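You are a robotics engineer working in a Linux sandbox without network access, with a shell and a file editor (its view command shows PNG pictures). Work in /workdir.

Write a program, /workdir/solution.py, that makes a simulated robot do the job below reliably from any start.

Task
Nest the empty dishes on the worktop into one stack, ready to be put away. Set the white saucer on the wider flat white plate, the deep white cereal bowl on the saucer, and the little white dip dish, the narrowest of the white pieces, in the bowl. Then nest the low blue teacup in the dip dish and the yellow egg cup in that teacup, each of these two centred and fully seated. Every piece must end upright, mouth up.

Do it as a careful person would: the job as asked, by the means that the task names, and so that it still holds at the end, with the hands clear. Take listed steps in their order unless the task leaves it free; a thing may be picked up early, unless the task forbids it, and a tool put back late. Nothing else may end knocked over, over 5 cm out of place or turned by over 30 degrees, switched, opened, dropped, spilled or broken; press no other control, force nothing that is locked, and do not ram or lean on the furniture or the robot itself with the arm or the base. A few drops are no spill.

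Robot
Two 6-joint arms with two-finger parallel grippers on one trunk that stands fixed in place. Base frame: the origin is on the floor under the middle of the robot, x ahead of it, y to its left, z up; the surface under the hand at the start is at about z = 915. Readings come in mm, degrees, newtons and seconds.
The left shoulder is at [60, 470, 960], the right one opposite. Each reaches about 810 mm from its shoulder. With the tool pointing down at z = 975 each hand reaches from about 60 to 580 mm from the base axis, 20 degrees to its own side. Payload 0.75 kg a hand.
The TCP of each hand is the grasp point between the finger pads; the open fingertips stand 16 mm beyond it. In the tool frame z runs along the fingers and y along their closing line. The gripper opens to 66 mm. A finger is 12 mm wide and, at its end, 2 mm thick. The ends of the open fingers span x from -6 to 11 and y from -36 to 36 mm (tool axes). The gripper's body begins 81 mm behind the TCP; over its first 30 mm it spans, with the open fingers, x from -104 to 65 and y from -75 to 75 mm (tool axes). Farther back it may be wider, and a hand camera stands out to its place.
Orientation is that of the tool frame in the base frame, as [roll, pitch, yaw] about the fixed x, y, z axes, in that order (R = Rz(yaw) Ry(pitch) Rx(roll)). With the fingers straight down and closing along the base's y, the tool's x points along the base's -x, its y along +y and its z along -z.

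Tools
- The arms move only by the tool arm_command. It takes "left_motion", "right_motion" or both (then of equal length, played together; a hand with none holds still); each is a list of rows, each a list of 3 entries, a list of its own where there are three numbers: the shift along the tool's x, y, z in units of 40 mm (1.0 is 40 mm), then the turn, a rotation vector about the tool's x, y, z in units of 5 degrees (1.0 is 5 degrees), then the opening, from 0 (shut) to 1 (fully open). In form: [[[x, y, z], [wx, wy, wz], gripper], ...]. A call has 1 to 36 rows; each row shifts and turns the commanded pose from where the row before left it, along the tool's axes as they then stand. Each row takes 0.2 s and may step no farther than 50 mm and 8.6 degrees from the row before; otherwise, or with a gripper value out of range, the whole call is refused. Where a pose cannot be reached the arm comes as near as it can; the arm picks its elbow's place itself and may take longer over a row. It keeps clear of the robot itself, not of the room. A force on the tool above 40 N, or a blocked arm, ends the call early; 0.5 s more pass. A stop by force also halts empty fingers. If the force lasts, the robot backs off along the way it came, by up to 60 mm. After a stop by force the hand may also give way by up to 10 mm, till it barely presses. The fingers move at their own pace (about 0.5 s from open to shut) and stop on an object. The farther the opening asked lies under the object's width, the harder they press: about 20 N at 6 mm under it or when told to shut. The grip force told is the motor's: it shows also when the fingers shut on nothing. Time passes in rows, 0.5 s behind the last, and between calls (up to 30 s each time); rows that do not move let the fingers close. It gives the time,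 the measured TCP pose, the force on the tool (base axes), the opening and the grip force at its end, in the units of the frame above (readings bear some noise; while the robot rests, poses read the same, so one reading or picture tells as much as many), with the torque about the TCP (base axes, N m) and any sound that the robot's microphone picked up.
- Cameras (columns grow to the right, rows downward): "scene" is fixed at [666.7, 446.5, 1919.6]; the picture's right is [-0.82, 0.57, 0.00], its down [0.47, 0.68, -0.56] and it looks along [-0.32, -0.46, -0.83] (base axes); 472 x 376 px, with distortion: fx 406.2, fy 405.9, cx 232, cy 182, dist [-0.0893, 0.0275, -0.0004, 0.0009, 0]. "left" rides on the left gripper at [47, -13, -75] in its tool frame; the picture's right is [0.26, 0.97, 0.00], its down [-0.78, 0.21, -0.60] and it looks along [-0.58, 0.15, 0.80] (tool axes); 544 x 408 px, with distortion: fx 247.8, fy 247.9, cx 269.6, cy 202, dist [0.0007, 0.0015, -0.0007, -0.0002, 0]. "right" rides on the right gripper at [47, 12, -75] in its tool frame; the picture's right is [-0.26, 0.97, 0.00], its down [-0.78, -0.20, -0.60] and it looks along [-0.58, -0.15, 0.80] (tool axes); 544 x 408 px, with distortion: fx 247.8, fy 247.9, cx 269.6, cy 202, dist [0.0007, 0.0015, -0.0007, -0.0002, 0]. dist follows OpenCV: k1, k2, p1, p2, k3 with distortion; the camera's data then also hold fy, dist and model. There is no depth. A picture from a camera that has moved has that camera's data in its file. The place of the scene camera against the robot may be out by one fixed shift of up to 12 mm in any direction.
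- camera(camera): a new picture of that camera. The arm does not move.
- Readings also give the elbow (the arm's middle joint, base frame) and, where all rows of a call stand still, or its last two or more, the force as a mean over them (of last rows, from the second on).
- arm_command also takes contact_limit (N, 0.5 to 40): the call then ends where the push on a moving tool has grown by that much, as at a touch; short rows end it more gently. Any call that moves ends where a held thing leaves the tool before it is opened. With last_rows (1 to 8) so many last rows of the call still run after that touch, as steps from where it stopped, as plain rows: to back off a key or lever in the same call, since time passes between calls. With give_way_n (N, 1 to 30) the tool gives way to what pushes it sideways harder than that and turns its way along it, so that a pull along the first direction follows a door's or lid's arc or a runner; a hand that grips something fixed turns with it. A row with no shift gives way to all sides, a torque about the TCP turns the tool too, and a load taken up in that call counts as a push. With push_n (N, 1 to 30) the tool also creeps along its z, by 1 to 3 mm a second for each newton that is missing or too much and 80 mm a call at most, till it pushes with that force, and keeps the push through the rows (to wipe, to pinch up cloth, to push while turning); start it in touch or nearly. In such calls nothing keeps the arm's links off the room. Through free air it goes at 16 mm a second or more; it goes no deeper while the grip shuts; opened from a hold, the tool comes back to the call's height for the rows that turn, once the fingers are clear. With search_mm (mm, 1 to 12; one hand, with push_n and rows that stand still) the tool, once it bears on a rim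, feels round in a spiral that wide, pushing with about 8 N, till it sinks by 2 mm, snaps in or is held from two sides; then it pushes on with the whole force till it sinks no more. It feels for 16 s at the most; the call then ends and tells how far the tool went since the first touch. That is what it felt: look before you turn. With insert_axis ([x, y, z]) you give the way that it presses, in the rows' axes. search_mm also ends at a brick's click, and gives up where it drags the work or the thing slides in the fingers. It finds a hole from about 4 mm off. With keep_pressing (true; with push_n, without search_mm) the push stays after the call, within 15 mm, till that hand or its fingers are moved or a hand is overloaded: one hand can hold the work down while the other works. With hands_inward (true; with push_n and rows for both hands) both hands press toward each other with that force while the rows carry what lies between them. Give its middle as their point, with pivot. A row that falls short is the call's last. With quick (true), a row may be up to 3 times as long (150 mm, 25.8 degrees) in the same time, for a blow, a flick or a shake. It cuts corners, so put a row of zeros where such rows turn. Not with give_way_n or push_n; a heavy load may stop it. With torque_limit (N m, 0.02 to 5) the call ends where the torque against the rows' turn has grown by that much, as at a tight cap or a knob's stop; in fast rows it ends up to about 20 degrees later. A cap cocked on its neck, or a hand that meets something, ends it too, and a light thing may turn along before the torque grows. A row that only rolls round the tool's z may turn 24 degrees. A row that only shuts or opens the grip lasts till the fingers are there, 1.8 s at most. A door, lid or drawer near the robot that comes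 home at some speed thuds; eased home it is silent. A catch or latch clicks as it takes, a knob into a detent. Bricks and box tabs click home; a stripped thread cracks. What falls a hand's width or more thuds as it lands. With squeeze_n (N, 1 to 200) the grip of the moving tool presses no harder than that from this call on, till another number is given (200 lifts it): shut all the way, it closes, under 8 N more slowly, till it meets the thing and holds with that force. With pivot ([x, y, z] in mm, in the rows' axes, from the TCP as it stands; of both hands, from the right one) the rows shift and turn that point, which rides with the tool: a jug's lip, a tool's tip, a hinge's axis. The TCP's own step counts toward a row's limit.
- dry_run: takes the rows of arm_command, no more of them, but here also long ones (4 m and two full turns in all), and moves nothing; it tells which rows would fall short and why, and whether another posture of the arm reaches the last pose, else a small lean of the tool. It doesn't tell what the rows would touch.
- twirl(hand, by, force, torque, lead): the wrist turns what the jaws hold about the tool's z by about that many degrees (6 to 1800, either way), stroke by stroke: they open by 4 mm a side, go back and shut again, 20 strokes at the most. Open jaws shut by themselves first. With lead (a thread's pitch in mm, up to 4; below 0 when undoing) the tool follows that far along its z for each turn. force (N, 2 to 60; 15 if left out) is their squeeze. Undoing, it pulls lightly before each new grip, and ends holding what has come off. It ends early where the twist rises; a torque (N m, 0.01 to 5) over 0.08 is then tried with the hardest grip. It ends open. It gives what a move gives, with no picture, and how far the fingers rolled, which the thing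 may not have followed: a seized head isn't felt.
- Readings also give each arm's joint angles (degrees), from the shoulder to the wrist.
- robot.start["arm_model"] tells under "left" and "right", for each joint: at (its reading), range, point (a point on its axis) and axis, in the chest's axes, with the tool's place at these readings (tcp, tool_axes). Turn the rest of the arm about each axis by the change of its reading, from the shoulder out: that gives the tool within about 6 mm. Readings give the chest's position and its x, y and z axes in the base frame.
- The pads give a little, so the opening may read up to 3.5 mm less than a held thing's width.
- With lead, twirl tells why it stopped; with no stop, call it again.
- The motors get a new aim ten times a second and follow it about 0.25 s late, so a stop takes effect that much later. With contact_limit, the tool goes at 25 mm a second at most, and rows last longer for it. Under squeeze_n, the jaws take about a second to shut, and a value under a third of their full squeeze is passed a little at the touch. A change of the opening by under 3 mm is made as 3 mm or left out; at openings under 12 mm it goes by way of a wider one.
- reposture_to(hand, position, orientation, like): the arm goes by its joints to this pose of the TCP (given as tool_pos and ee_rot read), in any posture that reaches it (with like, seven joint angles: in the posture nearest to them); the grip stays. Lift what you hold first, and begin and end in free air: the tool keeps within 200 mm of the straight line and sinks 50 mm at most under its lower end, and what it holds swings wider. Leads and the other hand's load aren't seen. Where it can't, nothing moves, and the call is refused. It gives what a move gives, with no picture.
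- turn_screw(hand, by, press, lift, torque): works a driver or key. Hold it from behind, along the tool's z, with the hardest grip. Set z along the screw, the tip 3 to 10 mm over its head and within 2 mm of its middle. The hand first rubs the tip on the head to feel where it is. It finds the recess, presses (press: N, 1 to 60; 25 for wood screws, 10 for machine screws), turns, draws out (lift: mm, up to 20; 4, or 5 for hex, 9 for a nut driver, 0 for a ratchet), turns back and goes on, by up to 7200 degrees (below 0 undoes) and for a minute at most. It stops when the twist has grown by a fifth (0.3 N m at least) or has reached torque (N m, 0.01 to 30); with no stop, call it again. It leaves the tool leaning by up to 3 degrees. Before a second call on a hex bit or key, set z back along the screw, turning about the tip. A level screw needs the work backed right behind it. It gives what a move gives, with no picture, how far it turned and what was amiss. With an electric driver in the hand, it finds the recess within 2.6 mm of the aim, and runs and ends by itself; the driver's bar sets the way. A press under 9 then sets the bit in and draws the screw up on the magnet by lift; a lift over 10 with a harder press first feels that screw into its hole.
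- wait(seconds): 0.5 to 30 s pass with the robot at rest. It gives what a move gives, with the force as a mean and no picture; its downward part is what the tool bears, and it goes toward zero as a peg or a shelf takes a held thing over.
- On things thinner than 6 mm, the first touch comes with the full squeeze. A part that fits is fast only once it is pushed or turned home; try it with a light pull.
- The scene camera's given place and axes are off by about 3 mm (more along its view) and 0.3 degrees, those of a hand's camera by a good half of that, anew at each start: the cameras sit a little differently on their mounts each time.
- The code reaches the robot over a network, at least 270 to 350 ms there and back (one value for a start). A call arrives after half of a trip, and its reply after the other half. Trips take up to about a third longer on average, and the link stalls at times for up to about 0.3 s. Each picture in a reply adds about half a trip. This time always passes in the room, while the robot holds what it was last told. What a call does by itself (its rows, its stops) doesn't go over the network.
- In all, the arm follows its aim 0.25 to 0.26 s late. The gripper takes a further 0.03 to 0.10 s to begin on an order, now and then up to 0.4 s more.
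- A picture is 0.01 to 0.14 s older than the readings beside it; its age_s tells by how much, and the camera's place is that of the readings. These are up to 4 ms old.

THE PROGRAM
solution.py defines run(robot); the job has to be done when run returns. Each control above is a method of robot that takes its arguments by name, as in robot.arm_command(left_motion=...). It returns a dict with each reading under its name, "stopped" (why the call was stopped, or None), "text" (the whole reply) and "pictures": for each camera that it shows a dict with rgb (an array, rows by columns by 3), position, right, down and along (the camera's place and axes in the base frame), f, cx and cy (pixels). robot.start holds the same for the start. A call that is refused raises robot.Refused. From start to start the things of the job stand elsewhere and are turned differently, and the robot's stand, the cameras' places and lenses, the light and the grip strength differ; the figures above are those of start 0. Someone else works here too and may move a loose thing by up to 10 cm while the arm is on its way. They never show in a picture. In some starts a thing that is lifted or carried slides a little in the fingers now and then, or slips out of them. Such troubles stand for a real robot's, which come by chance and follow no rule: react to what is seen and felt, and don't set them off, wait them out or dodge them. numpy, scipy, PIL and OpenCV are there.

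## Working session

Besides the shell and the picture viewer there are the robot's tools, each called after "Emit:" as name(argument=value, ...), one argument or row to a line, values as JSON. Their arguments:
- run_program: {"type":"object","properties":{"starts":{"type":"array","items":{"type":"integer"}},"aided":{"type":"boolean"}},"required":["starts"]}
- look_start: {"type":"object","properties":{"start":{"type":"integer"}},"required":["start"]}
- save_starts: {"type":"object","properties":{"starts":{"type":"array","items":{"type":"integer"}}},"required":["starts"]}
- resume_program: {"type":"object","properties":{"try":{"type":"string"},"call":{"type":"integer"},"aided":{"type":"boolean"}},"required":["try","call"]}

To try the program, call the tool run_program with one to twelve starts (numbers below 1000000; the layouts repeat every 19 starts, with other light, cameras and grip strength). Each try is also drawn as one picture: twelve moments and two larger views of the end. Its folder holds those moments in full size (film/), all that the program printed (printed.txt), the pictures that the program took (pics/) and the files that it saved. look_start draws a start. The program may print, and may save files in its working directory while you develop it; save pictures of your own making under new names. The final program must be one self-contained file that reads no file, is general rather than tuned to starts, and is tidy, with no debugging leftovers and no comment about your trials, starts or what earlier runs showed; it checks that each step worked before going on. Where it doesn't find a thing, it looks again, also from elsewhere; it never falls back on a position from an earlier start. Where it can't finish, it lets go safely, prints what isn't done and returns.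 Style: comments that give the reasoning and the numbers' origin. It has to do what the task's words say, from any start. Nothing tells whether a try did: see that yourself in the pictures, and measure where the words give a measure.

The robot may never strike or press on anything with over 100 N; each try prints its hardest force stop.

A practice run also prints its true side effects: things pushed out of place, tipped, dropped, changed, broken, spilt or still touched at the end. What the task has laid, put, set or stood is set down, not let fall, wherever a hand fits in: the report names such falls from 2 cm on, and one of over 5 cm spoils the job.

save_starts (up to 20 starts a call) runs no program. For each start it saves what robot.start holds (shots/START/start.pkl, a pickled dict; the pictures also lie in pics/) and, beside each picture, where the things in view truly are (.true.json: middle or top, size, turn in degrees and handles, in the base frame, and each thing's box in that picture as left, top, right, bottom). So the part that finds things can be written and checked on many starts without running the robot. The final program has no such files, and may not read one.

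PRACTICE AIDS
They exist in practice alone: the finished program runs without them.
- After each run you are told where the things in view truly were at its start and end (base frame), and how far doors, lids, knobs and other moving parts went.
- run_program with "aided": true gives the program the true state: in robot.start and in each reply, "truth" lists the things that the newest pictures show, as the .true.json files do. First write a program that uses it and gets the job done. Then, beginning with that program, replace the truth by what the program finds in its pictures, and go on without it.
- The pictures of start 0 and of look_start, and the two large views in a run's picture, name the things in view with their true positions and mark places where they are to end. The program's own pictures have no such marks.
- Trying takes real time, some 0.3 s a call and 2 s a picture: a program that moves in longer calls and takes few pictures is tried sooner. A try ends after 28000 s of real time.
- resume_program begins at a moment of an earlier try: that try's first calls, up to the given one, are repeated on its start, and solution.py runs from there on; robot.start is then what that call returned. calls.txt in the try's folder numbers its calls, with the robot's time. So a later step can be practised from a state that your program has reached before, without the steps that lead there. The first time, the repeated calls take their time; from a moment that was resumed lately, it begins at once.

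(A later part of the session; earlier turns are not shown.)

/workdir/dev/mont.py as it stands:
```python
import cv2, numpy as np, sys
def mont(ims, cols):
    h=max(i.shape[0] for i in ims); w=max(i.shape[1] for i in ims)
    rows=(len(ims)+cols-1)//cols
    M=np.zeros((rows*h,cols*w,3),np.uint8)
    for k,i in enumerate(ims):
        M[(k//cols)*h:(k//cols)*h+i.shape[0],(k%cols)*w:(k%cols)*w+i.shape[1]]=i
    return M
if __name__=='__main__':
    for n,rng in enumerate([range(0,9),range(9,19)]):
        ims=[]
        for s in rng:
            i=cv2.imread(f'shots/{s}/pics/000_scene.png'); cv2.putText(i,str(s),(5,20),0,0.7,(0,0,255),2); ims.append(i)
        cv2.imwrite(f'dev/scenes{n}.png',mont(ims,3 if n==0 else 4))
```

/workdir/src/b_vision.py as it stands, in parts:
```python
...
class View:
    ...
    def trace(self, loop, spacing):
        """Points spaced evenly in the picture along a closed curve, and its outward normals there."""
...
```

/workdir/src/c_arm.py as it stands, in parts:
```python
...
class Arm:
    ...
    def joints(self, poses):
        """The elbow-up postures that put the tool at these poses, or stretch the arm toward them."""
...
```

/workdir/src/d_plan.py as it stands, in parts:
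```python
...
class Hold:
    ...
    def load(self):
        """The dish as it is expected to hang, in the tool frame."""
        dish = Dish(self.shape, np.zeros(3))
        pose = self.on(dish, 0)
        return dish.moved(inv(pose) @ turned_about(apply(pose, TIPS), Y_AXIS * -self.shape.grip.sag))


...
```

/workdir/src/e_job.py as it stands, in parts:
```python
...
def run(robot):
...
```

```bash
cd /workdir; cat > dev/brief.sh <<'E'
#!/bin/bash
# brief.sh run...   condensed trace
for r in "$@"; do echo "=== $r"; head -400 runs/$r/trace.txt | grep -E "^##|^PLAN| out |stopped|^calls|Error|lifted|BOTH.*T[0-9]+$" | grep -v BOTH | sed -E 's/ +/ /g; s/\. / /g; s/\.\]/]/g; s/bearings/b/; s/ handle.*//; s/ cost / c/' | cut -c1-150; done
E
chmod +x dev/brief.sh; dev/brief.sh 016_start38 016_start39 016_start40 016_start41 016_start42
```

```text
=== 016_start38
PLAN 22 saucer left pitch 0 side 1 b 140 90 c2.2 None
 32 lifted w 1.7 [435 257 998]t20
 56 out pla[ 314 -137 925]t0 sau[ 317 -137 931]t0
PLAN 64 bowl right pitch 0 side -1 b 220 260 c0.3 None
 75 lifted w 9.4 [ 361 -496 976]t0
 93 out pla[ 314 -137 925]t0 sau[ 317 -137 931]t0 bow[ 316 -139 961]t0
PLAN 101 dip dish right pitch -12 side -1 b 270 280 c0.5 None
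 110 lifted w 7.9 [ 493 -336 958]t10
 135 out sau[ 317 -137 931]t0 bow[ 316 -142 961]t0 dip[ 318 -137 950]t0
PLAN 142 teacup left pitch -36 side 1 b 100 50 c3.8 None
 154 lifted w 4.2 [500.6 74.9 975 ]t4
 178 out bow[ 315 -141 961]t0 dip[ 316 -136 950]t0 tea[ 321 -138.1 976 ]t4
## 183 The dip dish does not sit well.
PLAN 185 teacup right pitch 0 side -1 b 280 280 c0.3 [ 320 -395 915]
 196 lifted w 2.2 [ 317.3 -145.2 1051 ]t3
 204 out bow[ 315 -141 961]t0 dip[ 313 -141 950]t0 tea[ 323.4 -400 946 ]t0
## 206 The dip dish does not sit well.
PLAN 208 dip dish right pitch 0 side -1 b 290 290 c0.4 None
## 210 Trying again: the dip dish is not where it was
 214 out sau[ 317 -137 931]t0 bow[ 315 -141 961]t0 dip[ 313 -141 950]t0
## 289 Not finished: the saucer is nowhere to be seen Not in the stack: saucer, bowl, dip dish, teacup, egg cup
calls 289 real 1561 cpu 60
=== 016_start39
PLAN 22 saucer left pitch 0 side 1 b 120 100 c0.7 None
## 26 Trying again: the saucer is not where it was
 30 out pla[321 39 925]t0 sau[316 302 925]t0
PLAN 37 saucer left pitch 0 side 1 b 110 100 c0.6 None
 46 lifted w 1.8 [ 315 304 1025]t19
 70 out pla[321 39 925]t0 sau[323 40 931]t0
PLAN 78 bowl right pitch 0 side -1 b 220 260 c0.6 None
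 90 lifted w 9.9 [ 404 -334 981]t3
 112 out pla[321 39 925]t0 sau[323 40 931]t0 bow[322 38 961]t0
PLAN 120 dip dish right pitch -24 side -1 b 270 300 c1.3 None
 131 lifted w 7.7 [ 490 -171 956]t16
 157 out sau[323 40 931]t0 bow[322 40 961]t0 dip[319 46 951]t1
PLAN 165 teacup left pitch -24 side 1 b 130 90 c1.2 None
 177 lifted w 3.7 [493.8 343.3 973 ]t2
 202 out bow[322 41 961]t0 dip[319 45 950]t0 tea[319.6 49.5 977 ]t4
## 208 The dip dish does not sit well.
PLAN 210 teacup left pitch -12 side 1 b 80 90 c0.4 [320 405 915]
 222 lifted w 3.6 [ 321.4 52.6 1056 ]t5
 230 out bow[323 47 961]t0 dip[320 48 950]t0 tea[321.1 403 946 ]t0
## 232 The dip dish does not sit well.
PLAN 234 dip dish left pitch -12 side 1 b 60 60 c0.6 None
## 236 Trying again: the dip dish is not where it was
 240 out sau[323 40 931]t0 bow[323 47 961]t0 dip[320 48 950]t0
## 277 Not finished: the bowl is nowhere to be seen Not in the stack: dip dish, teacup, egg cup
calls 277 real 1387 cpu 64
=== 016_start40
PLAN 22 saucer left pitch 0 side -1 b 190 160 c2.4 None
 31 lifted w 2.3 [314 354 986]t20
 51 out pla[408 -22 925]t0 sau[406 -30 931]t0
PLAN 59 bowl right pitch 0 side -1 b 260 260 c0.4 None
 68 lifted w 9.8 [ 384 -251 973]t2
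 85 out pla[408 -22 925]t0 sau[406 -30 931]t0 bow[405 -29 961]t0
PLAN 93 dip dish right pitch -24 side -1 b 240 290 c1.2 None
 102 lifted w 7.8 [ 578 -386 958]t11
 131 out sau[406 -30 931]t0 bow[405 -29 961]t0 dip[404 -23 951]t1
PLAN 139 teacup left pitch -36 side 1 b 100 60 c1.7 None
 150 lifted w 4.7 [ 442.4 174 1018 ]t2
 171 out bow[401 -26 961]t0 dip[400 -21 950]t0 tea[405.1 -23.7 976 ]t3
## 177 The dip dish does not sit well.
PLAN 179 teacup right pitch -24 side -1 b 280 280 c0.9 [ 320 -345 915]
 189 lifted w 3.1 [ 404.3 -24.2 1053 ]t5
 199 out bow[401 -26 961]t0 dip[399 -22 950]t0 tea[ 315.4 -345 946 ]t0
## 201 The dip dish does not sit well.
PLAN 203 dip dish right pitch -24 side -1 b 290 290 c1.3 None
## 205 Trying again: the dip dish is not where it was
 209 out sau[405 -30 931]t0 bow[401 -26 961]t0 dip[399 -22 950]t0
## 250 Not finished: the bowl is nowhere to be seen Not in the stack: dip dish, teacup, egg cup
calls 250 real 1393 cpu 62
=== 016_start41
PLAN 22 saucer left pitch 0 side 1 b 120 100 c0.7 None
 34 lifted w 2.1 [ 474 221 1003]t20
 57 out pla[470 11 925]t0 sau[470 6 931]t0
PLAN 65 bowl right pitch -12 side -1 b 250 250 c0.8 None
 78 lifted w 3.8 [ 400 -274 972]t3
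 96 out pla[470 11 925]t0 sau[470 6 931]t0 bow[472 5 961]t0
PLAN 104 dip dish right pitch -24 side 1 b 140 160 c3.8 None
 115 lifted w 1.8 [ 599 -234 958]t12
 137 out sau[470 6 931]t0 bow[473 4 961]t0 dip[479 3 951]t1
## 143 The dip dish does not sit well.
PLAN 145 dip dish left pitch -24 side 1 b 60 60 c5.7 None
 161 lifted w 9.1 [ 472 -20 1045]t24
## 170 Trying again: the dip dish does not show over the stack
 !! 180 stopped in row 9 (left hand): the held thing left the tool; the commanded pose is now the measured one 18.5 66.1
## 180 Trying again: stopped in row 9 (left hand): the held thing left the tool; the commanded pose is now the measured one
 186 out sau[474 -14 931]t0 bow[471 -19 961]t0 dip[469 -23 950]t0
## 221 Not finished: the bowl is nowhere to be seen Not in the stack: dip dish, teacup, egg cup
calls 221 real 1090 cpu 46
=== 016_start42
PLAN 22 saucer left pitch 0 side 1 b 140 110 c0.7 None
 36 lifted w 1.8 [ 400 339 1018]t21
 60 out pla[449 23 925]t0 sau[449 24 931]t0
PLAN 68 bowl right pitch -24 side -1 b 270 270 c0.9 None
 78 lifted w 10.9 [ 400 -331 974]t1
 96 out pla[449 23 925]t0 sau[449 24 931]t0 bow[450 23 961]t0
PLAN 104 dip dish right pitch -24 side 1 b 140 160 c5.8 None
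 114 lifted w 1.9 [ 665 -260 963]t10
 141 out sau[449 24 931]t0 bow[452 22 961]t0 dip[457 21 951]t0
PLAN 149 teacup left pitch -36 side 1 b 120 80 c1.8 None
 160 lifted w 4.8 [583.1 288.4 976 ]t1
 190 out bow[457 23 961]t0 dip[461 22 950]t0 tea[456.9 20.1 976 ]t4
## 196 The teacup does not sit well.
PLAN 198 teacup left pitch -36 side 1 b 90 70 c1.8 None
 207 lifted w 3.3 [ 455.8 20.6 1055 ]t6
 235 out bow[460 24 961]t0 dip[464 23 950]t0 tea[459 22.8 977 ]t3
PLAN 243 egg cup right pitch -68 side 1 b 130 140 c9.3 [ 345 -395 915]
 253 lifted w 45.1 [ 694 -107 973]t0
 262 out dip[464 23 950]t0 tea[459 22.8 977 ]t3 egg[ 335 -392 946]t0
PLAN 267 egg cup right pitch -36 side -1 b 290 320 c3.1 None
 279 lifted w 46.6 [ 335 -394 973]t1
 !! 281 stopped in row 18 (right hand): the held thing left the tool; the commanded pose is now the measured one 65.8 0.0
## 281 Trying again: stopped in row 18 (right hand): the held thing left the tool; the commanded pose is now the measured one
 286 out dip[464 23 950]t0 tea[459 22.8 977 ]t3 egg[ 366 -301 946]t0
## 294 The dip dish does not sit well.
PLAN 296 teacup left pitch -36 side 1 b 70 70 c1.4 [370 355 915]
## 298 Trying again: the teacup is not where it was
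 302 out bow[460 24 961]t0 dip[464 23 950]t0 tea[459 22.8 977 ]t3
## 351 Not finished: the dip dish is nowhere to be seen Not in the stack: teacup, egg cup
calls 351 real 1760 cpu 93
```

```bash
cd /workdir; dev/brief.sh 016_start43 016_start45 016_start46 016_start47 016_start48 016_start56 | grep -v "^ [0-9]* lifted"
```

```text
=== 016_start43
PLAN 22 saucer left pitch 0 side 1 b 110 100 c0.5 None
 54 out pla[305 110 925]t0 sau[306 112 931]t0
PLAN 62 bowl right pitch -12 side -1 b 270 270 c0.7 None
 94 out pla[305 110 925]t0 sau[306 112 931]t0 bow[306 112 961]t0
PLAN 102 dip dish right pitch -36 side -1 b 290 300 c2.0 [ 320 -320 915]
 123 out sau[306 112 931]t0 bow[306 112 961]t0 dip[ 329 -310 930]t0
PLAN 127 dip dish right pitch -24 side -1 b 300 300 c2.7 None
 156 out sau[306 112 931]t0 bow[306 106 961]t0 dip[304 110 950]t0
PLAN 164 teacup left pitch -12 side -1 b 200 200 c0.8 None
 196 out bow[306 106 961]t0 dip[306 110 950]t0 tea[301.9 113.9 977 ]t4
PLAN 204 egg cup right pitch -48 side 1 b 120 120 c3.5 [320 -70 915]
## 216 Trying again: the fingers do not get down on the egg cup
 220 out dip[306 110 950]t0 tea[301.9 113.9 977 ]t4 egg[ 661 -106 946]t0
## 229 The teacup does not sit well.
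PLAN 231 teacup left pitch 0 side 1 b 70 70 c0.4 None
 261 out bow[304 109 961]t0 dip[302 112 950]t0 tea[297.2 112.5 976 ]t4
PLAN 269 egg cup right pitch -60 side 1 b 110 100 c5.1 [320 -70 915]
## 274 Trying again: the egg cup is not where it was
 278 out dip[302 112 950]t0 tea[297.2 112.5 976 ]t4 egg[ 661 -106 946]t0
## 287 The teacup does not sit well.
PLAN 289 teacup left pitch 0 side 1 b 70 70 c0.4 None
 328 out bow[303 108 961]t0 dip[301 109 950]t0 tea[295.9 109.7 976 ]t4
PLAN 336 egg cup right pitch -68 side -1 b 290 280 c9.9 [320 -45 915]
## 339 Trying again: the egg cup is not where it was
 343 out dip[301 109 950]t0 tea[295.9 109.7 976 ]t4 egg[ 661 -106 946]t0
## 352 The teacup does not sit well.
PLAN 354 teacup left pitch 0 side 1 b 70 70 c0.4 None
## 375 Trying again: the teacup does not show from a second side
 385 out bow[300 110 961]t0 dip[296 112 950]t0 tea[292 115.4 976 ]t3
## 428 Not finished: the dip dish is nowhere to be seen Not in the stack: teacup, egg cup
calls 428 real 2129 cpu 117
=== 016_start45
PLAN 22 saucer left pitch 0 side 1 b 150 110 c1.7 None
 52 out pla[412 -94 925]t0 sau[412 -92 931]t0
## 58 The saucer does not sit well.
PLAN 60 saucer left pitch 0 side 1 b 110 110 c1.5 None
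 94 out pla[410 -83 925]t0 sau[409 -82 931]t0
PLAN 102 bowl right pitch 0 side -1 b 260 260 c0.3 None
 135 out pla[410 -83 925]t0 sau[409 -82 931]t0 bow[411 -83 961]t0
PLAN 142 dip dish right pitch -12 side 1 b 140 160 c0.9 None
 174 out sau[409 -82 931]t0 bow[411 -83 961]t0 dip[416 -83 950]t0
PLAN 181 teacup left pitch -36 side -1 b 220 190 c4.2 None
 219 out bow[413 -85 961]t0 dip[418 -86 950]t0 tea[415.9 -81.1 977 ]t2
PLAN 226 egg cup right pitch -60 side 1 b 100 90 c4.3 [ 345 -345 915]
 !! 243 stops so far: 1, the hardest at 40 N | stopped in row 5 (right hand): the force on the tool passed its limit at 40 N (the readings are from af
## 243 Trying again: stopped in row 5 (right hand): the force on the tool passed its limit at 40 N (the readings are from after the stop); the command
 253 out dip[418 -86 950]t0 tea[415.9 -81.1 977 ]t2 egg[ 672 -185 946]t0
PLAN 325 egg cup right pitch -60 side -1 b 280 270 c5.0 [ 345 -345 915]
## 329 Trying again: the egg cup is not where it was
 333 out dip[418 -86 950]t0 tea[415.9 -81.1 977 ]t2 egg[ 672 -185 946]t0
## 339 The teacup does not sit well.
=== 016_start46
PLAN 22 saucer left pitch 0 side 1 b 130 110 c1.3 None
 58 out pla[480 -80 925]t0 sau[477 -82 931]t0
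PLAN 65 bowl right pitch 0 side -1 b 250 250 c0.4 None
 106 out pla[480 -80 925]t0 sau[477 -82 931]t0 bow[480 -76 961]t0
## 111 The bowl does not sit well.
PLAN 113 bowl right pitch 0 side -1 b 250 250 c0.7 None
 145 out pla[480 -80 925]t0 sau[477 -82 931]t0 bow[477 -82 961]t0
PLAN 152 dip dish right pitch -24 side -1 b 240 280 c1.5 None
 188 out sau[477 -82 931]t0 bow[478 -81 961]t0 dip[480 -77 950]t0
PLAN 195 teacup left pitch -36 side -1 b 210 210 c1.9 [345 80 915]
 211 out bow[478 -81 961]t0 dip[480 -77 950]t0 tea[340.7 80.8 946 ]t0
PLAN 215 teacup right pitch -36 side -1 b 330 310 c1.7 None
 252 out bow[478 -81 961]t0 dip[481 -78 950]t0 tea[483.4 -74.4 977 ]t4
## 258 The dip dish does not sit well.
PLAN 260 teacup right pitch -36 side -1 b 310 290 c1.4 [ 345 -345 915]
 282 out bow[478 -81 961]t0 dip[480 -77 950]t0 tea[ 349.2 -338.9 946 ]t0
## 284 The dip dish does not sit well.
PLAN 286 dip dish right pitch -24 side -1 b 280 280 c1.6 None
## 288 Trying again: the dip dish is not where it was
 292 out sau[477 -82 931]t0 bow[478 -81 961]t0 dip[480 -77 950]t0
## 327 Not finished: the bowl is nowhere to be seen Not in the stack: dip dish, teacup, egg cup
calls 327 real 1707 cpu 105
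=== 016_start47
PLAN 22 saucer right pitch 0 side 1 b 220 190 c2.5 None
## 45 Trying again: the saucer no longer shows over the stack
 57 out pla[ 480 -180 925]t0 sau[335 167 925]t0
PLAN 64 saucer right pitch 0 side 1 b 220 190 c2.5 None
 98 out pla[ 477 -178 925]t0 sau[ 473 -166 931]t0
## 103 The saucer does not sit well.
PLAN 105 saucer right pitch 0 side 1 b 190 190 c1.8 None
 139 out pla[ 477 -178 925]t0 sau[ 474 -173 931]t0
PLAN 146 bowl right pitch 0 side -1 b 250 250 c0.3 None
 182 out pla[ 477 -178 925]t0 sau[ 474 -173 931]t0 bow[ 476 -175 961]t0
PLAN 189 dip dish right pitch -12 side 1 b 150 150 c0.9 None
 236 out sau[ 474 -173 931]t0 bow[ 476 -175 961]t0 dip[ 477 -176 950]t0
PLAN 243 teacup right pitch -48 side -1 b 290 310 c4.2 [ 320 -320 915]
 265 out bow[ 476 -175 961]t0 dip[ 477 -176 950]t0 tea[ 314.7 -308.7 946 ]t0
PLAN 269 teacup right pitch -12 side -1 b 280 280 c0.4 None
 298 out bow[ 476 -175 961]t0 dip[ 477 -176 950]t0 tea[ 481.7 -175.7 977 ]t4
## 303 The dip dish does not sit well.
PLAN 305 teacup right pitch -12 side -1 b 270 270 c0.5 [ 320 -320 915]
 324 out bow[ 476 -175 961]t0 dip[ 476 -176 950]t0 tea[ 313.8 -315 946 ]t0
## 326 The dip dish does not sit well.
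PLAN 328 dip dish right pitch -12 side -1 b 280 280 c0.6 None
## 330 Trying again: the dip dish is not where it was
 334 out sau[ 474 -173 931]t0 bow[ 476 -175 961]t0 dip[ 476 -176 950]t0
## 364 Not finished: the bowl is nowhere to be seen Not in the stack: dip dish, teacup, egg cup
calls 364 real 1771 cpu 74
=== 016_start48
PLAN 22 saucer left pitch 0 side 1 b 110 100 c0.8 None
 49 out pla[358 -91 925]t0 sau[356 -90 931]t0
PLAN 58 bowl right pitch 0 side -1 b 260 260 c0.3 None
 81 out pla[358 -91 925]t0 sau[356 -90 931]t0 bow[357 -93 961]t0
PLAN 89 dip dish right pitch -12 side -1 b 280 280 c0.6 None
 124 out sau[356 -90 931]t0 bow[357 -93 961]t0 dip[354 -91 950]t0
PLAN 132 teacup left pitch -36 side 1 b 100 60 c2.8 None
 164 out bow[357 -93 961]t0 dip[354 -93 950]t0 tea[359.5 -90.4 976 ]t3
## 170 The teacup does not sit well.
PLAN 172 teacup right pitch -12 side -1 b 290 290 c0.6 None
 204 out bow[352 -98 961]t0 dip[ 349 -100 950]t0 tea[353.2 -97 976 ]t4
PLAN 212 egg cup right pitch -36 side -1 b 290 310 c1.9 None
 245 out dip[351 -97 950]t0 tea[356.2 -94 976 ]t3 egg[355 -94 982]t3
## 251 The dip dish does not sit well.
PLAN 253 egg cup right pitch -12 side 1 b 130 130 c0.5 [ 320 -345 915]
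## 255 Trying again: the egg cup is not where it was
 259 out dip[351 -97 950]t0 tea[356.2 -94 976 ]t3 egg[355 -94 982]t3
## 320 Not finished: the egg cup is nowhere to be seen Not in the stack: saucer, bowl, dip dish, teacup, egg cup
calls 320 real 1560 cpu 84
=== 016_start56
PLAN 32 saucer left pitch 0 side 1 b 160 130 c0.6 None
 70 out pla[373 362 925]t0 sau[372 352 931]t0
## 75 The saucer does not sit well.
PLAN 77 saucer left pitch 0 side 1 b 130 130 c0.0 None
## 100 Trying again: the saucer no longer shows over the stack
 110 out pla[373 362 925]t0 sau[374 356 931]t0
## 138 Not finished: the plate is nowhere to be seen Not in the stack: saucer, bowl, dip dish, teacup, egg cup
calls 138 real 621 cpu 20
```

```bash
cd /workdir; awk '/^PLAN 204/,/^## 229/' runs/016_start43/trace.txt | cut -c1-170 | grep -v "exam tea\|BOTH"; awk '/^PLAN 269/,/^## 274/' runs/016_start43/trace.txt | cut -c1-170;  awk '/^PLAN 336/,/^## 339/' runs/016_start43/trace.txt | cut -c1-170; echo; awk '/^PLAN 226/,/^## 329/' runs/016_start45/trace.txt | grep -v "stops so far: 1, the hardest at 40 N [0-9]" | cut -c1-170 | head -60; grep -h "egg" runs/016_start43/trace.txt | head -2
```

```text
PLAN 204 egg cup right pitch -48 side 1 bearings 120 120 cost 3.5 [320. -70. 915.] handle 345
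  207 pick egg 0.95/1.0 t0.0 est[ 666.2 -111.3] true[ 661. -106.  946.]t0
  210 pick egg 1.08/1.0 t0.0 est[ 675.2 -110. ] true[ 661. -106.  946.]t0
## 216 Trying again: the fingers do not get down on the egg cup
   217 seat w 66.1 dip[306. 110. 950.]t0 tea[301.9 113.9 977. ]t4 egg[ 661. -106.  946.]t0
   219 open w 66.1 dip[306. 110. 950.]t0 tea[301.9 113.9 977. ]t4 egg[ 661. -106.  946.]t0
   220 out dip[306. 110. 950.]t0 tea[301.9 113.9 977. ]t4 egg[ 661. -106.  946.]t0
  229 exam egg 1.07/1.0 t0.0 est[ 669.1 -108.3] true[ 661. -106.  946.]t0
STACK 0.16 0.79 0.62 2.32 | [305. 110. 925.]t0 [307. 112. 931.]t0 [306. 106. 961.]t0 [306. 110. 950.]t0 [301.9 113.9 977. ]t4
## 229 The teacup does not sit well.
PLAN 269 egg cup right pitch -60 side 1 bearings 110 100 cost 5.1 [320. -70. 915.] handle 330
  272 pick egg 0.82/1.0 t0.0 est[ 668.1 -111. ] true[ 661. -106.  946.]t0
  274 pick egg 0.36/1.0 t0.0 est[686.9 -94.7] true[ 661. -106.  946.]t0
## 274 Trying again: the egg cup is not where it was
PLAN 336 egg cup right pitch -68 side -1 bearings 290 280 cost 9.9 [320. -45. 915.] handle 335
  339 pick egg 0.17/0.9 t0.0 est[ 670.2 -115.5] true[ 661. -106.  946.]t0
## 339 Trying again: the egg cup is not where it was

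PLAN 226 egg cup right pitch -60 side 1 bearings 100 90 cost 4.3 [ 345. -345.  915.] handle 305
  228 pick egg 0.86/1.0 t0.0 est[ 695.6 -190.5] true[ 687. -178.  946.]t0
  230 pick egg 0.69/1.0 t0.0 est[ 714.8 -174.7] true[ 687. -178.  946.]t0
   234 shut w 44.3 [ 687. -175.  946.]t1
   236 lifted w 44.3 [ 686. -172.  975.]t1
   !! 243 stops so far: 1, the hardest at 40 N | stopped in row 5 (right hand): the force on the tool passed its limit at 40 N (the readings are from after the stop); the
## 243 Trying again: stopped in row 5 (right hand): the force on the tool passed its limit at 40 N (the readings are from after the stop); the commanded pose is now the m
   250 seat w 41.9 dip[418. -86. 950.]t0 tea[415.9 -81.1 977. ]t2 egg[ 674. -186.  950.]t3
   252 open w 56.0 dip[418. -86. 950.]t0 tea[415.9 -81.1 977. ]t2 egg[ 672. -185.  946.]t0
   253 out dip[418. -86. 950.]t0 tea[415.9 -81.1 977. ]t2 egg[ 672. -185.  946.]t0
  255 exam tea 0.95/0.8 1.15/0.8 1.03/0.9 1.01/0.4 0.96/0.8 t0.4 rel[-3.4  6.1 24.2] err[-1.3  1.2 -2.8] T2
  257 exam tea 0.85/0.8 1.16/0.3 0.99/0.6 0.66/0.4 0.96/0.7 t1.6 rel[-3.2  4.9 24. ] err[-1.1  0.  -3. ] T2
  257 BOTH tea 0.91/0.8 1.15/0.5 1.00/0.7 0.91/0.4 1.00/0.7 t2.1 rel[-2.5  4.1 24.1] err[-0.4 -0.8 -2.9] T2
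  259 exam egg 1.04/1.0 t0.0 est[ 713.6 -183.4] true[ 672. -185.  946.]t0
STACK 0.12 0.58 0.88 0.95 | [410. -83. 925.]t0 [409. -83. 931.]t0 [413. -85. 961.]t0 [418. -86. 950.]t0 [415.9 -81.1 977. ]t2
  261 glance30 egg 0.16 0.16/1.0 est[ 693.8 -208.2] true[ 672. -185.  946.]t0
  261 glance140 egg 0.96 0.96/1.0 est[ 676.7 -197.2] true[ 672. -185.  946.]t0
  263 exam egg 1.09/1.0 t0.0 est[ 730.3 -187.4] true[ 672. -185.  946.]t0
STACK 0.12 0.58 0.88 0.95 | [410. -83. 925.]t0 [409. -83. 931.]t0 [413. -85. 961.]t0 [418. -86. 950.]t0 [415.9 -81.1 977. ]t2
  265 glance30 egg 0.16 0.16/1.0 est[ 694.3 -209.5] true[ 672. -185.  946.]t0
  265 glance140 egg 0.96 0.96/1.0 est[ 676.7 -197.1] true[ 672. -185.  946.]t0
  267 exam egg 1.08/1.0 t0.0 est[ 729.1 -188.6] true[ 672. -185.  946.]t0
STACK 0.12 0.58 0.88 0.95 | [410. -83. 925.]t0 [409. -83. 931.]t0 [413. -85. 961.]t0 [418. -86. 950.]t0 [415.9 -81.1 977. ]t2
  269 glance30 egg 0.15 0.15/1.0 est[ 695.6 -215.1] true[ 672. -185.  946.]t0
  269 glance140 egg 0.96 0.96/1.0 est[ 676.7 -197.3] true[ 672. -185.  946.]t0
  271 exam egg 1.09/1.0 t0.0 est[ 726.6 -189.7] true[ 672. -185.  946.]t0
STACK 0.12 0.58 0.88 0.95 | [410. -83. 925.]t0 [409. -83. 931.]t0 [413. -85. 961.]t0 [418. -86. 950.]t0 [415.9 -81.1 977. ]t2
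  273 glance30 egg 0.32 0.32/1.0 est[ 685.  -225.8] true[ 672. -185.  946.]t0
  273 glance140 egg 0.94 0.94/1.0 est[ 676.8 -197.2] true[ 672. -185.  946.]t0
  275 exam egg 1.08/1.0 t0.0 est[ 725.  -189.8] true[ 672. -185.  946.]t0
STACK 0.12 0.58 0.88 0.95 | [410. -83. 925.]t0 [409. -83. 931.]t0 [413. -85. 961.]t0 [418. -86. 950.]t0 [415.9 -81.1 977. ]t2
  277 glance30 egg 0.15 0.15/1.0 est[ 693.7 -209.4] true[ 672. -185.  946.]t0
  277 glance140 egg 0.95 0.95/1.0 est[ 676.8 -197.6] true[ 672. -185.  946.]t0
  279 exam egg 1.08/1.0 t0.0 est[ 724.8 -189.6] true[ 672. -185.  946.]t0
STACK 0.12 0.58 0.88 0.95 | [410. -83. 925.]t0 [409. -83. 931.]t0 [413. -85. 961.]t0 [418. -86. 950.]t0 [415.9 -81.1 977. ]t2
  281 glance30 egg 0.32 0.32/1.0 est[ 686.  -225.9] true[ 672. -185.  946.]t0
  281 glance140 egg 0.95 0.95/1.0 est[ 676.8 -197.3] true[ 672. -185.  946.]t0
  283 exam egg 1.09/1.0 t0.0 est[ 724.8 -190.3] true[ 672. -185.  946.]t0
STACK 0.12 0.58 0.88 0.95 | [410. -83. 925.]t0 [409. -83. 931.]t0 [413. -85. 961.]t0 [418. -86. 950.]t0 [415.9 -81.1 977. ]t2
  285 glance30 egg 0.17 0.17/1.0 est[ 692.6 -207.8] true[ 672. -185.  946.]t0
  285 glance140 egg 0.96 0.96/1.0 est[ 676.9 -197.4] true[ 672. -185.  946.]t0
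  287 exam egg 1.08/1.0 t0.0 est[ 724.3 -190.2] true[ 672. -185.  946.]t0
STACK 0.12 0.58 0.88 0.95 | [410. -83. 925.]t0 [409. -83. 931.]t0 [413. -85. 961.]t0 [418. -86. 950.]t0 [415.9 -81.1 977. ]t2
  289 glance30 egg 0.16 0.16/1.0 est[ 693.8 -208.1] true[ 672. -185.  946.]t0
  289 glance140 egg 0.97 0.97/1.0 est[ 676.8 -197.5] true[ 672. -185.  946.]t0
  291 exam egg 1.07/1.0 t0.0 est[ 724.2 -190.3] true[ 672. -185.  946.]t0
STACK 0.12 0.58 0.88 0.95 | [410. -83. 925.]t0 [409. -83. 931.]t0 [413. -85. 961.]t0 [418. -86. 950.]t0 [415.9 -81.1 977. ]t2
  293 glance30 egg 0.34 0.34/1.0 est[ 684.9 -225.6] true[ 672. -185.  946.]t0
  293 glance140 egg 0.98 0.98/1.0 est[ 676.7 -197.5] true[ 672. -185.  946.]t0
  295 exam egg 1.09/1.0 t0.0 est[ 723.5 -190.1] true[ 672. -185.  946.]t0
STACK 0.12 0.58 0.88 0.95 | [410. -83. 925.]t0 [409. -83. 931.]t0 [413. -85. 961.]t0 [418. -86. 950.]t0 [415.9 -81.1 977. ]t2
  297 glance30 egg 0.15 0.15/1.0 est[ 702.8 -207.6] true[ 672. -185.  946.]t0
  297 glance140 egg 0.96 0.96/1.0 est[ 676.5 -197.5] true[ 672. -185.  946.]t0
  299 exam egg 1.09/1.0 t0.0 est[ 723.8 -190.5] true[ 672. -185.  946.]t0
STACK 0.12 0.58 0.88 0.95 | [410. -83. 925.]t0 [409. -83. 931.]t0 [413. -85. 961.]t0 [418. -86. 950.]t0 [415.9 -81.1 977. ]t2
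  301 glance30 egg 0.34 0.34/1.0 est[ 683.7 -225.2] true[ 672. -185.  946.]t0
  301 glance140 egg 0.97 0.97/1.0 est[ 676.6 -197.5] true[ 672. -185.  946.]t0
  303 exam egg 1.09/1.0 t0.0 est[ 725.  -190.1] true[ 672. -185.  946.]t0
STACK 0.12 0.58 0.88 0.95 | [410. -83. 925.]t0 [409. -83. 931.]t0 [413. -85. 961.]t0 [418. -86. 950.]t0 [415.9 -81.1 977. ]t2
  305 glance30 egg 0.33 0.33/1.0 est[ 685.  -225.7] true[ 672. -185.  946.]t0
  18 exam egg 0.75/1.0 t0.0 est[ 645.9 -117. ] true[ 661. -106.  946.]t0
PLAN 204 egg cup right pitch -48 side 1 bearings 120 120 cost 3.5 [320. -70. 915.] handle 345
```

```bash
cd /workdir; ls runs/016_start43/fit2[0-1]*egg* runs/016_start43/fit27*egg* runs/016_start43/fit33*egg* runs/016_start45/fit2[23]*egg* ; cat dev/sheet.py; python3 dev/sheet.py 3 0.8 $(ls runs/016_start43/fit2[0-1]*egg* runs/016_start43/fit27*egg* runs/016_start43/fit33*egg* runs/016_start45/fit2[23]*egg* | head -9)
```

```text
runs/016_start43/fit207_egg.jpg
runs/016_start43/fit210_egg.jpg
runs/016_start43/fit272_egg.jpg
runs/016_start43/fit274_egg.jpg
runs/016_start43/fit339_egg.jpg
runs/016_start45/fit228_egg.jpg
runs/016_start45/fit230_egg.jpg
import sys,glob,cv2,os
sys.path.insert(0,'/workdir/dev')
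from mont import mont
# usage: sheet.py cols scale files...
ims=[]
for f in sys.argv[3:]:
    i=cv2.imread(f); i=cv2.resize(i,None,fx=float(sys.argv[2]),fy=float(sys.argv[2]),interpolation=cv2.INTER_AREA); cv2.putText(i,os.path.basename(f)[:-4],(5,15),0,0.5,(0,0,255),1); ims.append(i)
cv2.imwrite('/workdir/dev/v.png',mont(ims,int(sys.argv[1])))
```

View /workdir/dev/v.png

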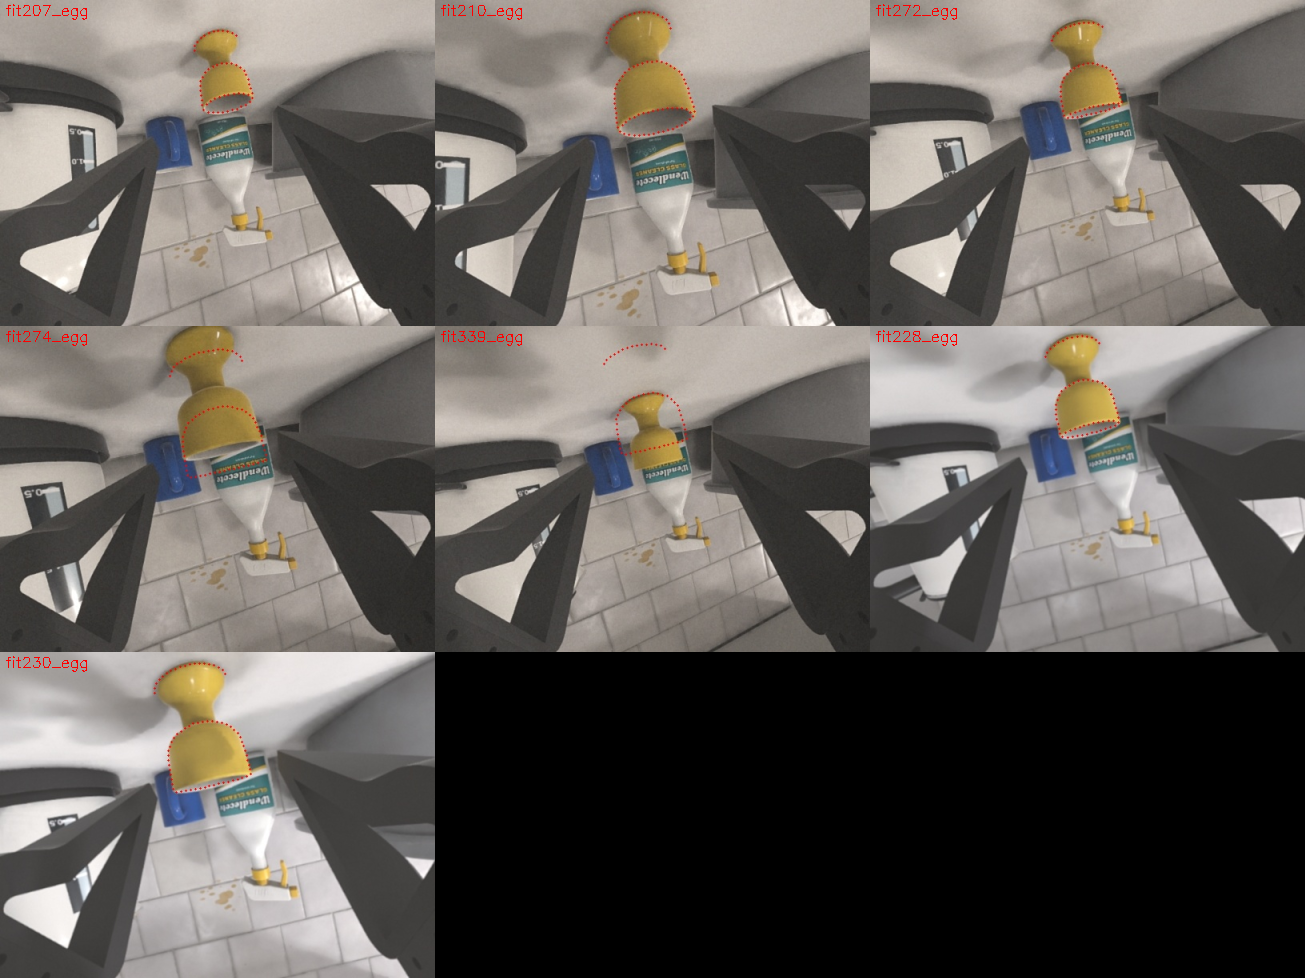

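```bash
cd /workdir; cat > dev/tj.py <<'E'
import pickle,sys,numpy as np
np.set_printoptions(precision=1,suppress=True,linewidth=220)
J=pickle.load(open(f'/workdir/runs/{sys.argv[1]}/joints.pkl','rb'))
for j in J:
    if int(sys.argv[2])<=j['n']<=int(sys.argv[3]): print(j['n'],j['side'][0],j['fn'][:5],'q',j['q'],'err',j['q']-j['goal'],'off',j['offsets'],'dp',j['dp'],'F%.0f'%np.linalg.norm(j['F']))
E
python3 dev/tj.py 016_start43 205 217; python3 dev/tj.py 016_start43 270 275;  python3 dev/tj.py 016_start43 337 340; echo;  python3 dev/tj.py 016_start45 224 262; echo; python3 dev/tj.py 016_start44 222 240
```

```text
206 r trave q [29.7 18.8 82.1  2.7 28.4  4.6] err [-0.2  0.6  0.3  0.5 -0.2 -0.4] off [ 0.8  1.1 -1.1 -3.3  3.5 -3.6] dp [-0.9  1.3  8.3] F19
208 r reach q [29.8 35.2 60.8  3.1 36.6  4.9] err [-0.1  0.2  0.4 -0.  -0.3  0. ] off [ 0.5  2.2 -1.1 -3.8 -1.4 -4. ] dp [-0.5  1.6  4.9] F27
209 r reach q [29.8 35.4 59.6  3.6 37.5  4.4] err [-0.2  0.4 -0.8  0.5  0.6 -0.5] off [ 0.5  2.2 -1.1 -3.8 -1.4 -4. ] dp [-1.4  0.   0.1] F16
211 r reach q [29.9 42.6 48.2  3.  36.4  4.9] err [ 0.   0.3 -0.3 -0.3 -0.2  0.2] off [ 0.6  1.7 -1.1 -3.8 -1.  -4. ] dp [-1.3 -0.5  1. ] F33
212 r reach q [29.9 44.2 49.2  3.2 37.2  4.9] err [ 0.1 -0.   0.7 -0.1  0.1  0.2] off [ 0.6  1.7 -1.1 -3.8 -1.  -4. ] dp [2.  0.6 5.2] F13
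213 r reach q [29.9 44.5 48.7  3.3 37.2  4.7] err [ 0.  -0.4  0.2  0.1 -0.   0. ] off [ 0.6  1.7 -1.1 -3.8 -1.  -4. ] dp [ 0.8 -0.2 -3.1] F31
214 r reach q [29.9 45.2 48.   3.2 37.3  4.7] err [ 0.   0.3 -0.5 -0.   0.1 -0. ] off [ 0.6  1.7 -1.1 -3.8 -1.  -4. ] dp [-0.8 -1.  -0.3] F32
215 r reach q [29.9 45.2 47.9  3.2 37.4  4.5] err [-0.   0.3 -0.6 -0.   0.1 -0.2] off [ 0.6  1.7 -1.1 -3.8 -1.  -4. ] dp [-1.2 -0.5 -0.2] F11
216 r reach q [29.8 44.9 49.   2.9 37.   5.1] err [-0.1  0.   0.5 -0.3 -0.2  0.4] off [ 0.6  1.7 -1.1 -3.8 -1.  -4. ] dp [0.1 1.6 4. ] F38
271 r trave q [ 34.9  21.8  88.9 -46.6  14.5  60.2] err [-0.1  0.8  0.2 -0.2 -0.1  0.3] off [ 1.9  1.8 -2.4 -4.9  4.3 -1.5] dp [-0.7  1.2 10.4] F17
273 r reach q [ 33.6  31.4  74.6 -31.1  18.5  44.8] err [-0.2  0.   0.3 -0.1 -0.2 -0.1] off [ 1.6  7.8 -9.7 -7.7  2.8 -0.4] dp [-0.5  1.7  2.2] F22
338 r trave q [ 34.9  18.6 100.5 -88.3   8.  102.3] err [-0.8  0.6  0.2  1.5 -0.2 -1.8] off [  1.4   9.7 -13.6  -5.3   7.6  -2.1] dp [-3.4  7.5  9.9] F16


223 r trave q [ 39.3  28.2  86.5 -91.2  17.4 101.8] err [-0.1  0.9 -0.3 -0.2  0.1 -0.3] off [ 0.5  0.7 -0.6 -1.8  1.2 -1.4] dp [-2.4  0.5  7.5] F15
225 r reach q [ 36.5  38.   71.9 -74.6  14.8  84. ] err [ 0.1 -0.1  0.4  0.4  0.3 -0.5] off [ 1.   2.6 -3.  -2.3  2.  -0.9] dp [1.8 0.2 2. ] F17
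227 r reach q [ 35.   46.9  50.9 -41.6  19.3  48.8] err [-0.  -0.1  0.3  0.7  0.3 -0.6] off [ 0.9  2.4 -3.1 -2.3  1.9 -0.9] dp [0.9 0.9 2.1] F25
228 r reach q [ 34.9  47.1  50.5 -42.8  18.6  49.9] err [-0.1  0.1 -0.1 -0.5 -0.3  0.5] off [ 0.9  2.4 -3.1 -2.3  1.9 -0.9] dp [-0.9 -0.1 -0.8] F18
229 r reach q [ 35.   48.4  52.6 -48.1  17.2  55.6] err [-0.1 -0.   0.1  0.2 -0.2 -0.3] off [ 0.9  2.4 -3.1 -2.3  1.9 -0.9] dp [ 0.  -0.1  0.1] F6
230 r reach q [ 35.1  48.9  53.3 -50.9  16.8  58.8] err [-0.  -0.   0.1 -0.1  0.1  0.1] off [ 0.9  2.4 -3.1 -2.3  1.9 -0.9] dp [-0.   0.6  0.4] F7
232 r reach q [ 35.1  47.8  50.1 -42.2  20.1  49.4] err [ 0.1  0.4 -0.5 -0.   0.9 -0.1] off [ 0.9  2.4 -3.1 -2.3  1.9 -0.9] dp [-0.7  1.3  3.3] F11
235 r trave q [ 62.4 -26.5 155.2 -80.7  60.7 125.9] err [-0.5 -1.8  0.8 -1.2 -1.5  1.2] off [ 0.9  2.4 -3.1 -2.3  1.9 -0.9] dp [ 0.1  0.3 -3.2] F15
236 r reach q [ 63.  -21.1 156.  -82.6  62.2 131.3] err [ 0.2 -0.4 -0.4 -0.1  0.7 -0.1] off [ 0.9  2.4 -3.1 -2.3  1.9 -0.9] dp [-0.8 -0.8 -5.1] F13
237 r reach q [ 63.  -21.  156.1 -82.9  62.1 131.7] err [ 0.1 -0.4 -0.3 -0.4  0.6  0.3] off [ 0.9  2.4 -3.1 -2.3  1.9 -0.9] dp [-1.  -0.8 -4.9] F24
238 r reach q [ 62.8 -21.  156.3 -83.2  61.8 131.6] err [-0.1 -0.3 -0.1 -0.8  0.3  0.2] off [ 0.9  2.4 -3.1 -2.3  1.9 -0.9] dp [-1.4 -0.4 -4.1] F26
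239 r reach q [ 62.9 -18.5 157.3 -84.7  60.8 135.6] err [ 0.  -0.5 -0.2 -0.3 -0.3 -0. ] off [ 0.9  2.4 -3.1 -2.3  1.9 -0.9] dp [-0.6 -2.3 -2.6] F29Traceback (most recent call last):
  File "/workdir/dev/tj.py", line 3, in <module>
    J=pickle.load(open(f'/workdir/runs/{sys.argv[1]}/joints.pkl','rb'))
                  ~~~~^^^^^^^^^^^^^^^^^^^^^^^^^^^^^^^^^^^^^^^^^^^^^^^^
FileNotFoundError: [Errno 2] No such file or directory: '/workdir/runs/016_start45/joints.pkl'
```

```bash
cd /workdir; awk '/^PLAN 22/,/^## 45/' runs/016_start47/trace.txt | cut -c1-170; awk '/^PLAN 64/,/^## 103/' runs/016_start47/trace.txt | cut -c1-170 | tail -14; echo;  awk '/^PLAN 32/,/^calls/' runs/016_start56/trace.txt | cut -c1-150 | grep -v "exam pla" | head -52
```

```text
PLAN 22 saucer right pitch 0 side 1 bearings 220 190 cost 2.5 None handle 145
  24 pick sau 0.81/0.7 t0.0 est[311.5 166.6] true[326. 157. 925.]t0
  27 pick sau 0.74/0.7 t0.0 est[317.8 157.7] true[326. 157. 925.]t0
   32 shut w 3.9 [329. 159. 927.]t3
   34 lifted w 1.6 [326. 157. 969.]t20
  39 exam sau 0.87/0.9 0.68/0.8 t17.6 rel[-5.2 -2.9 73.6] err[-7.2 -7.9 -4.4] T19
  41 exam sau 0.31/1.0 0.62/1.0 t18.1 rel[-4.8 -6.2 74.4] err[ -7.8 -12.2  -3.6] T19
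  41 BOTH sau 0.60/0.9 0.65/0.9 t17.4 rel[-4.2 -4.6 73.5] err[ -7.2 -10.6  -4.5] T19
  43 exam sau 0.78/0.8 0.80/0.9 t18.7 rel[ 2.4  0.9 73.1] err[-0.6 -5.1 -4.9] T19
  43 BOTH sau 0.82/0.8 0.75/0.9 t19.5 rel[ 2.4  0.9 72. ] err[-0.6 -5.1 -6. ] T19
  45 watch sau 0.41/1.0 0.78/0.9 t20.5 rel[-10.1   9.4  38.1] err[-3.1  8.4 -3.9] T20
## 45 Trying again: the saucer no longer shows over the stack
  82 exam sau 0.89/0.9 0.66/0.9 t21.2 rel[-4.9  2.7 75. ] err[-1.9 -4.3 -3. ] T20
  84 exam sau 0.81/0.9 0.84/0.8 t22.5 rel[-5.7  2.2 75.4] err[-1.7 -3.8 -2.6] T20
  84 BOTH sau 0.85/0.9 0.70/0.9 t22.5 rel[-5.3  4.5 75.4] err[-1.3 -1.5 -2.6] T20
  87 watch sau 0.82/0.7 0.91/0.7 t23.2 rel[-2.3 -5.4 40.1] err[ 2.7 -7.4 -2.9] T20
  89 watch sau 0.83/0.7 0.91/0.7 t23.7 rel[-6.4 -1.7 42.3] err[ 2.6 -8.7 -2.7] T20
  93 watch sau 0.92/0.7 0.33/0.5 t25.9 rel[-10.4   3.7  24.5] err[-1.4 -3.3 -3.5] T20
   95 seat w 5.1 pla[ 480. -180.  925.]t0 sau[ 475. -168.  933.]t3
   97 open w 14.4 pla[ 480. -180.  925.]t0 sau[ 477. -168.  931.]t0
   98 out pla[ 477. -178.  925.]t0 sau[ 473. -166.  931.]t0
  101 exam sau 1.00/0.8 1.09/0.9 t1.0 rel[-4.1 11.7  7.2] err[-0.1 -0.3  1.2] T0
  103 exam sau 0.89/0.8 1.11/0.9 t0.8 rel[-4.  12.2  6. ] err[-0.   0.2  0. ] T0
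  103 BOTH sau 0.93/0.8 1.09/0.9 t0.6 rel[-3.9 12.1  6. ] err[0.1 0.1 0. ] T0
STACK 1.27 | [ 477. -178.  925.]t0 [ 473. -166.  931.]t0
## 103 The saucer does not sit well.

PLAN 32 saucer left pitch 0 side 1 bearings 160 130 cost 0.6 None handle 15
  34 pick sau 0.74/0.8 t0.0 est[290.2 713.6] true[287. 715. 925.]t0
  36 pick sau 0.82/0.7 t0.0 est[288.2 712.9] true[287. 715. 925.]t0
   42 shut w 3.6 [289. 714. 927.]t4
   43 lifted w 1.4 [282. 715. 968.]t20
  48 exam sau 0.82/0.7 0.91/0.9 t17.5 rel[ 6.9  7.3 62.5] err[ 7.9  9.3 -5.5] T19
  50 exam sau 0.91/0.6 0.83/0.9 t21.2 rel[ 4.4 22.3 63.9] err[ 5.4 24.3 -4.1] T19
  50 BOTH sau 0.85/0.7 0.76/0.9 t21.4 rel[ 4.4 21.2 63.1] err[ 5.4 23.2 -4.9] T19
  53 watch sau 0.95/0.6 0.75/0.9 t22.0 rel[-9.9 -6.5 38.3] err[ 1.1 12.5 -3.7] T20
  56 watch sau 0.88/0.6 0.76/0.9 t22.5 rel[-1.1  4.5 40.9] err[ 3.9 12.5 -3.1] T20
  59 watch sau 0.75/0.6 0.74/0.9 t21.8 rel[-5.1  5.3 40.8] err[ 1.9 12.3 -3.2] T20
  62 watch sau 0.85/0.6 0.74/0.9 t21.6 rel[-4.7  2.7 22.7] err[ 2.3  9.7 -3.3] T20
  65 watch sau 0.83/0.6 0.73/0.9 t21.3 rel[-3.4  3.9 23.8] err[ 2.6  9.9 -3.2] T20
   67 seat w 3.6 pla[373. 362. 925.]t0 sau[372. 352. 933.]t3
   69 open w 15.3 pla[373. 362. 925.]t0 sau[372. 352. 931.]t0
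   70 out pla[373. 362. 925.]t0 sau[372. 352. 931.]t0
  73 exam sau 1.00/0.8 1.10/1.0 t0.9 rel[ -1.5 -10.    7.7] err[-0.5  0.   1.7] T0
  75 exam sau 0.90/0.8 1.05/0.7 t2.0 rel[ -1.3 -10.3   7.9] err[-0.3 -0.3  1.9] T0
  75 BOTH sau 0.94/0.8 1.07/0.8 t1.6 rel[ -1.7 -10.2   8.4] err[-0.7 -0.2  2.4] T0
STACK 1.04 | [373. 362. 925.]t0 [372. 352. 931.]t0
## 75 The saucer does not sit well.
  77 glance30 pla 0.54 0.54/1.0 est[386.7 373.7] true[373. 362. 925.]t0
  77 glance140 pla 0.58 0.58/1.0 est[463.3 482. ] true[373. 362. 925.]t0
  77 glance30 dip 0.57 0.57/1.0 est[506.6  94.8] true[531.  85. 930.]t0
  77 glance140 dip 0.52 0.52/1.0 est[517.4  87.6] true[531.  85. 930.]t0
PLAN 77 saucer left pitch 0 side 1 bearings 130 130 cost 0.0 None handle 15
  79 pick sau 0.87/0.6 0.91/0.6 t1.0 rel[-3.  -9.4  8.1] err[-2.   0.6  2.1] T0
  81 pick sau 0.85/0.6 0.98/0.6 t0.9 rel[-3.1 -9.5  8.1] err[-2.1  0.5  2.1] T0
   86 shut w 3.5 [375. 349. 933.]t3
   87 lifted w 1.3 [371. 352. 983.]t20
  88 glance30 dip 0.58 0.58/1.0 est[513.  92.] true[531.  85. 930.]t0
  88 glance140 dip 0.60 0.60/1.0 est[518.   88.7] true[531.  85. 930.]t0
  91 exam sau 0.72/0.7 0.65/0.9 t22.2 rel[-4.3  8.  66.9] err[-1.3 -1.   4.9] T19
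  93 exam sau 1.00/0.7 0.89/0.9 t20.1 rel[-1.9 11.7 62.6] err[1.1 1.7 1.6] T20
  95 exam sau 0.43/1.0 0.56/0.8 t20.9 rel[-19.8   1.9  60.7] err[-15.8  -8.1   0.7] T20
  95 BOTH sau 0.79/0.8 0.38/0.9 t18.7 rel[-19.5   1.6  62.2] err[-15.5  -8.4   2.2] T20
  97 exam sau 0.87/0.9 0.70/1.0 t20.7 rel[-8.   8.3 65.3] err[-4.  -1.7  5.3] T20
  97 BOTH sau 0.93/0.8 0.78/0.9 t19.9 rel[-3.8  9.2 64.2] err[ 0.2 -0.8  4.2] T20
  100 watch sau 0.62/1.0 0.70/1.0 t19.9 rel[-5.8  4.8 38.8] err[-2.8 -1.2  1.8] T20
## 100 Trying again: the saucer no longer shows over the stack
   107 seat w 3.1 pla[373. 362. 925.]t0 sau[374. 357. 933.]t4
   109 open w 15.1 pla[373. 362. 925.]t0 sau[374. 356. 931.]t0
   110 out pla[373. 362. 925.]t0 sau[374. 356. 931.]t0
## 138 Not finished: the plate is nowhere to be seen.  Not in the stack: saucer, bowl, dip dish, teacup, egg cup
calls 138 real 621 cpu 20
```

```bash
cd /workdir; ls runs/016_start47/fit0[34]*sau* runs/016_start56/fit0[4-9]*sau* runs/016_start56/fit1[01]*; python3 dev/sheet.py 3 0.8 $(ls runs/016_start47/fit0[34]*sau* | tail -3) $(ls runs/016_start56/fit09*sau* runs/016_start56/fit100*sau* | tail -3) $(ls runs/016_start56/fit11* | head -3)
```

```text
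runs/016_start47/fit039_sau.jpg
runs/016_start47/fit041_sau.jpg
runs/016_start47/fit043_sau.jpg
runs/016_start47/fit045_sau.jpg
runs/016_start56/fit048_sau.jpg
runs/016_start56/fit050_sau.jpg
runs/016_start56/fit053_sau.jpg
runs/016_start56/fit056_sau.jpg
runs/016_start56/fit059_sau.jpg
runs/016_start56/fit062_sau.jpg
runs/016_start56/fit065_sau.jpg
runs/016_start56/fit073_sau.jpg
runs/016_start56/fit075_sau.jpg
runs/016_start56/fit079_sau.jpg
runs/016_start56/fit081_sau.jpg
runs/016_start56/fit091_sau.jpg
runs/016_start56/fit093_sau.jpg
runs/016_start56/fit095_sau.jpg
runs/016_start56/fit097_sau.jpg
runs/016_start56/fit100_sau.jpg
runs/016_start56/fit112_pla.jpg
runs/016_start56/fit114_pla.jpg
runs/016_start56/fit118_pla.jpg
```

```bash
cd /workdir; python3 dev/sheet.py 3 0.85 runs/016_start47/fit0{39,41,45}_sau.jpg runs/016_start56/fit0{48,50,95}_sau.jpg runs/016_start56/fit100_sau.jpg runs/016_start56/fit11{2,4}_pla.jpg
```

```text
(no output)
```

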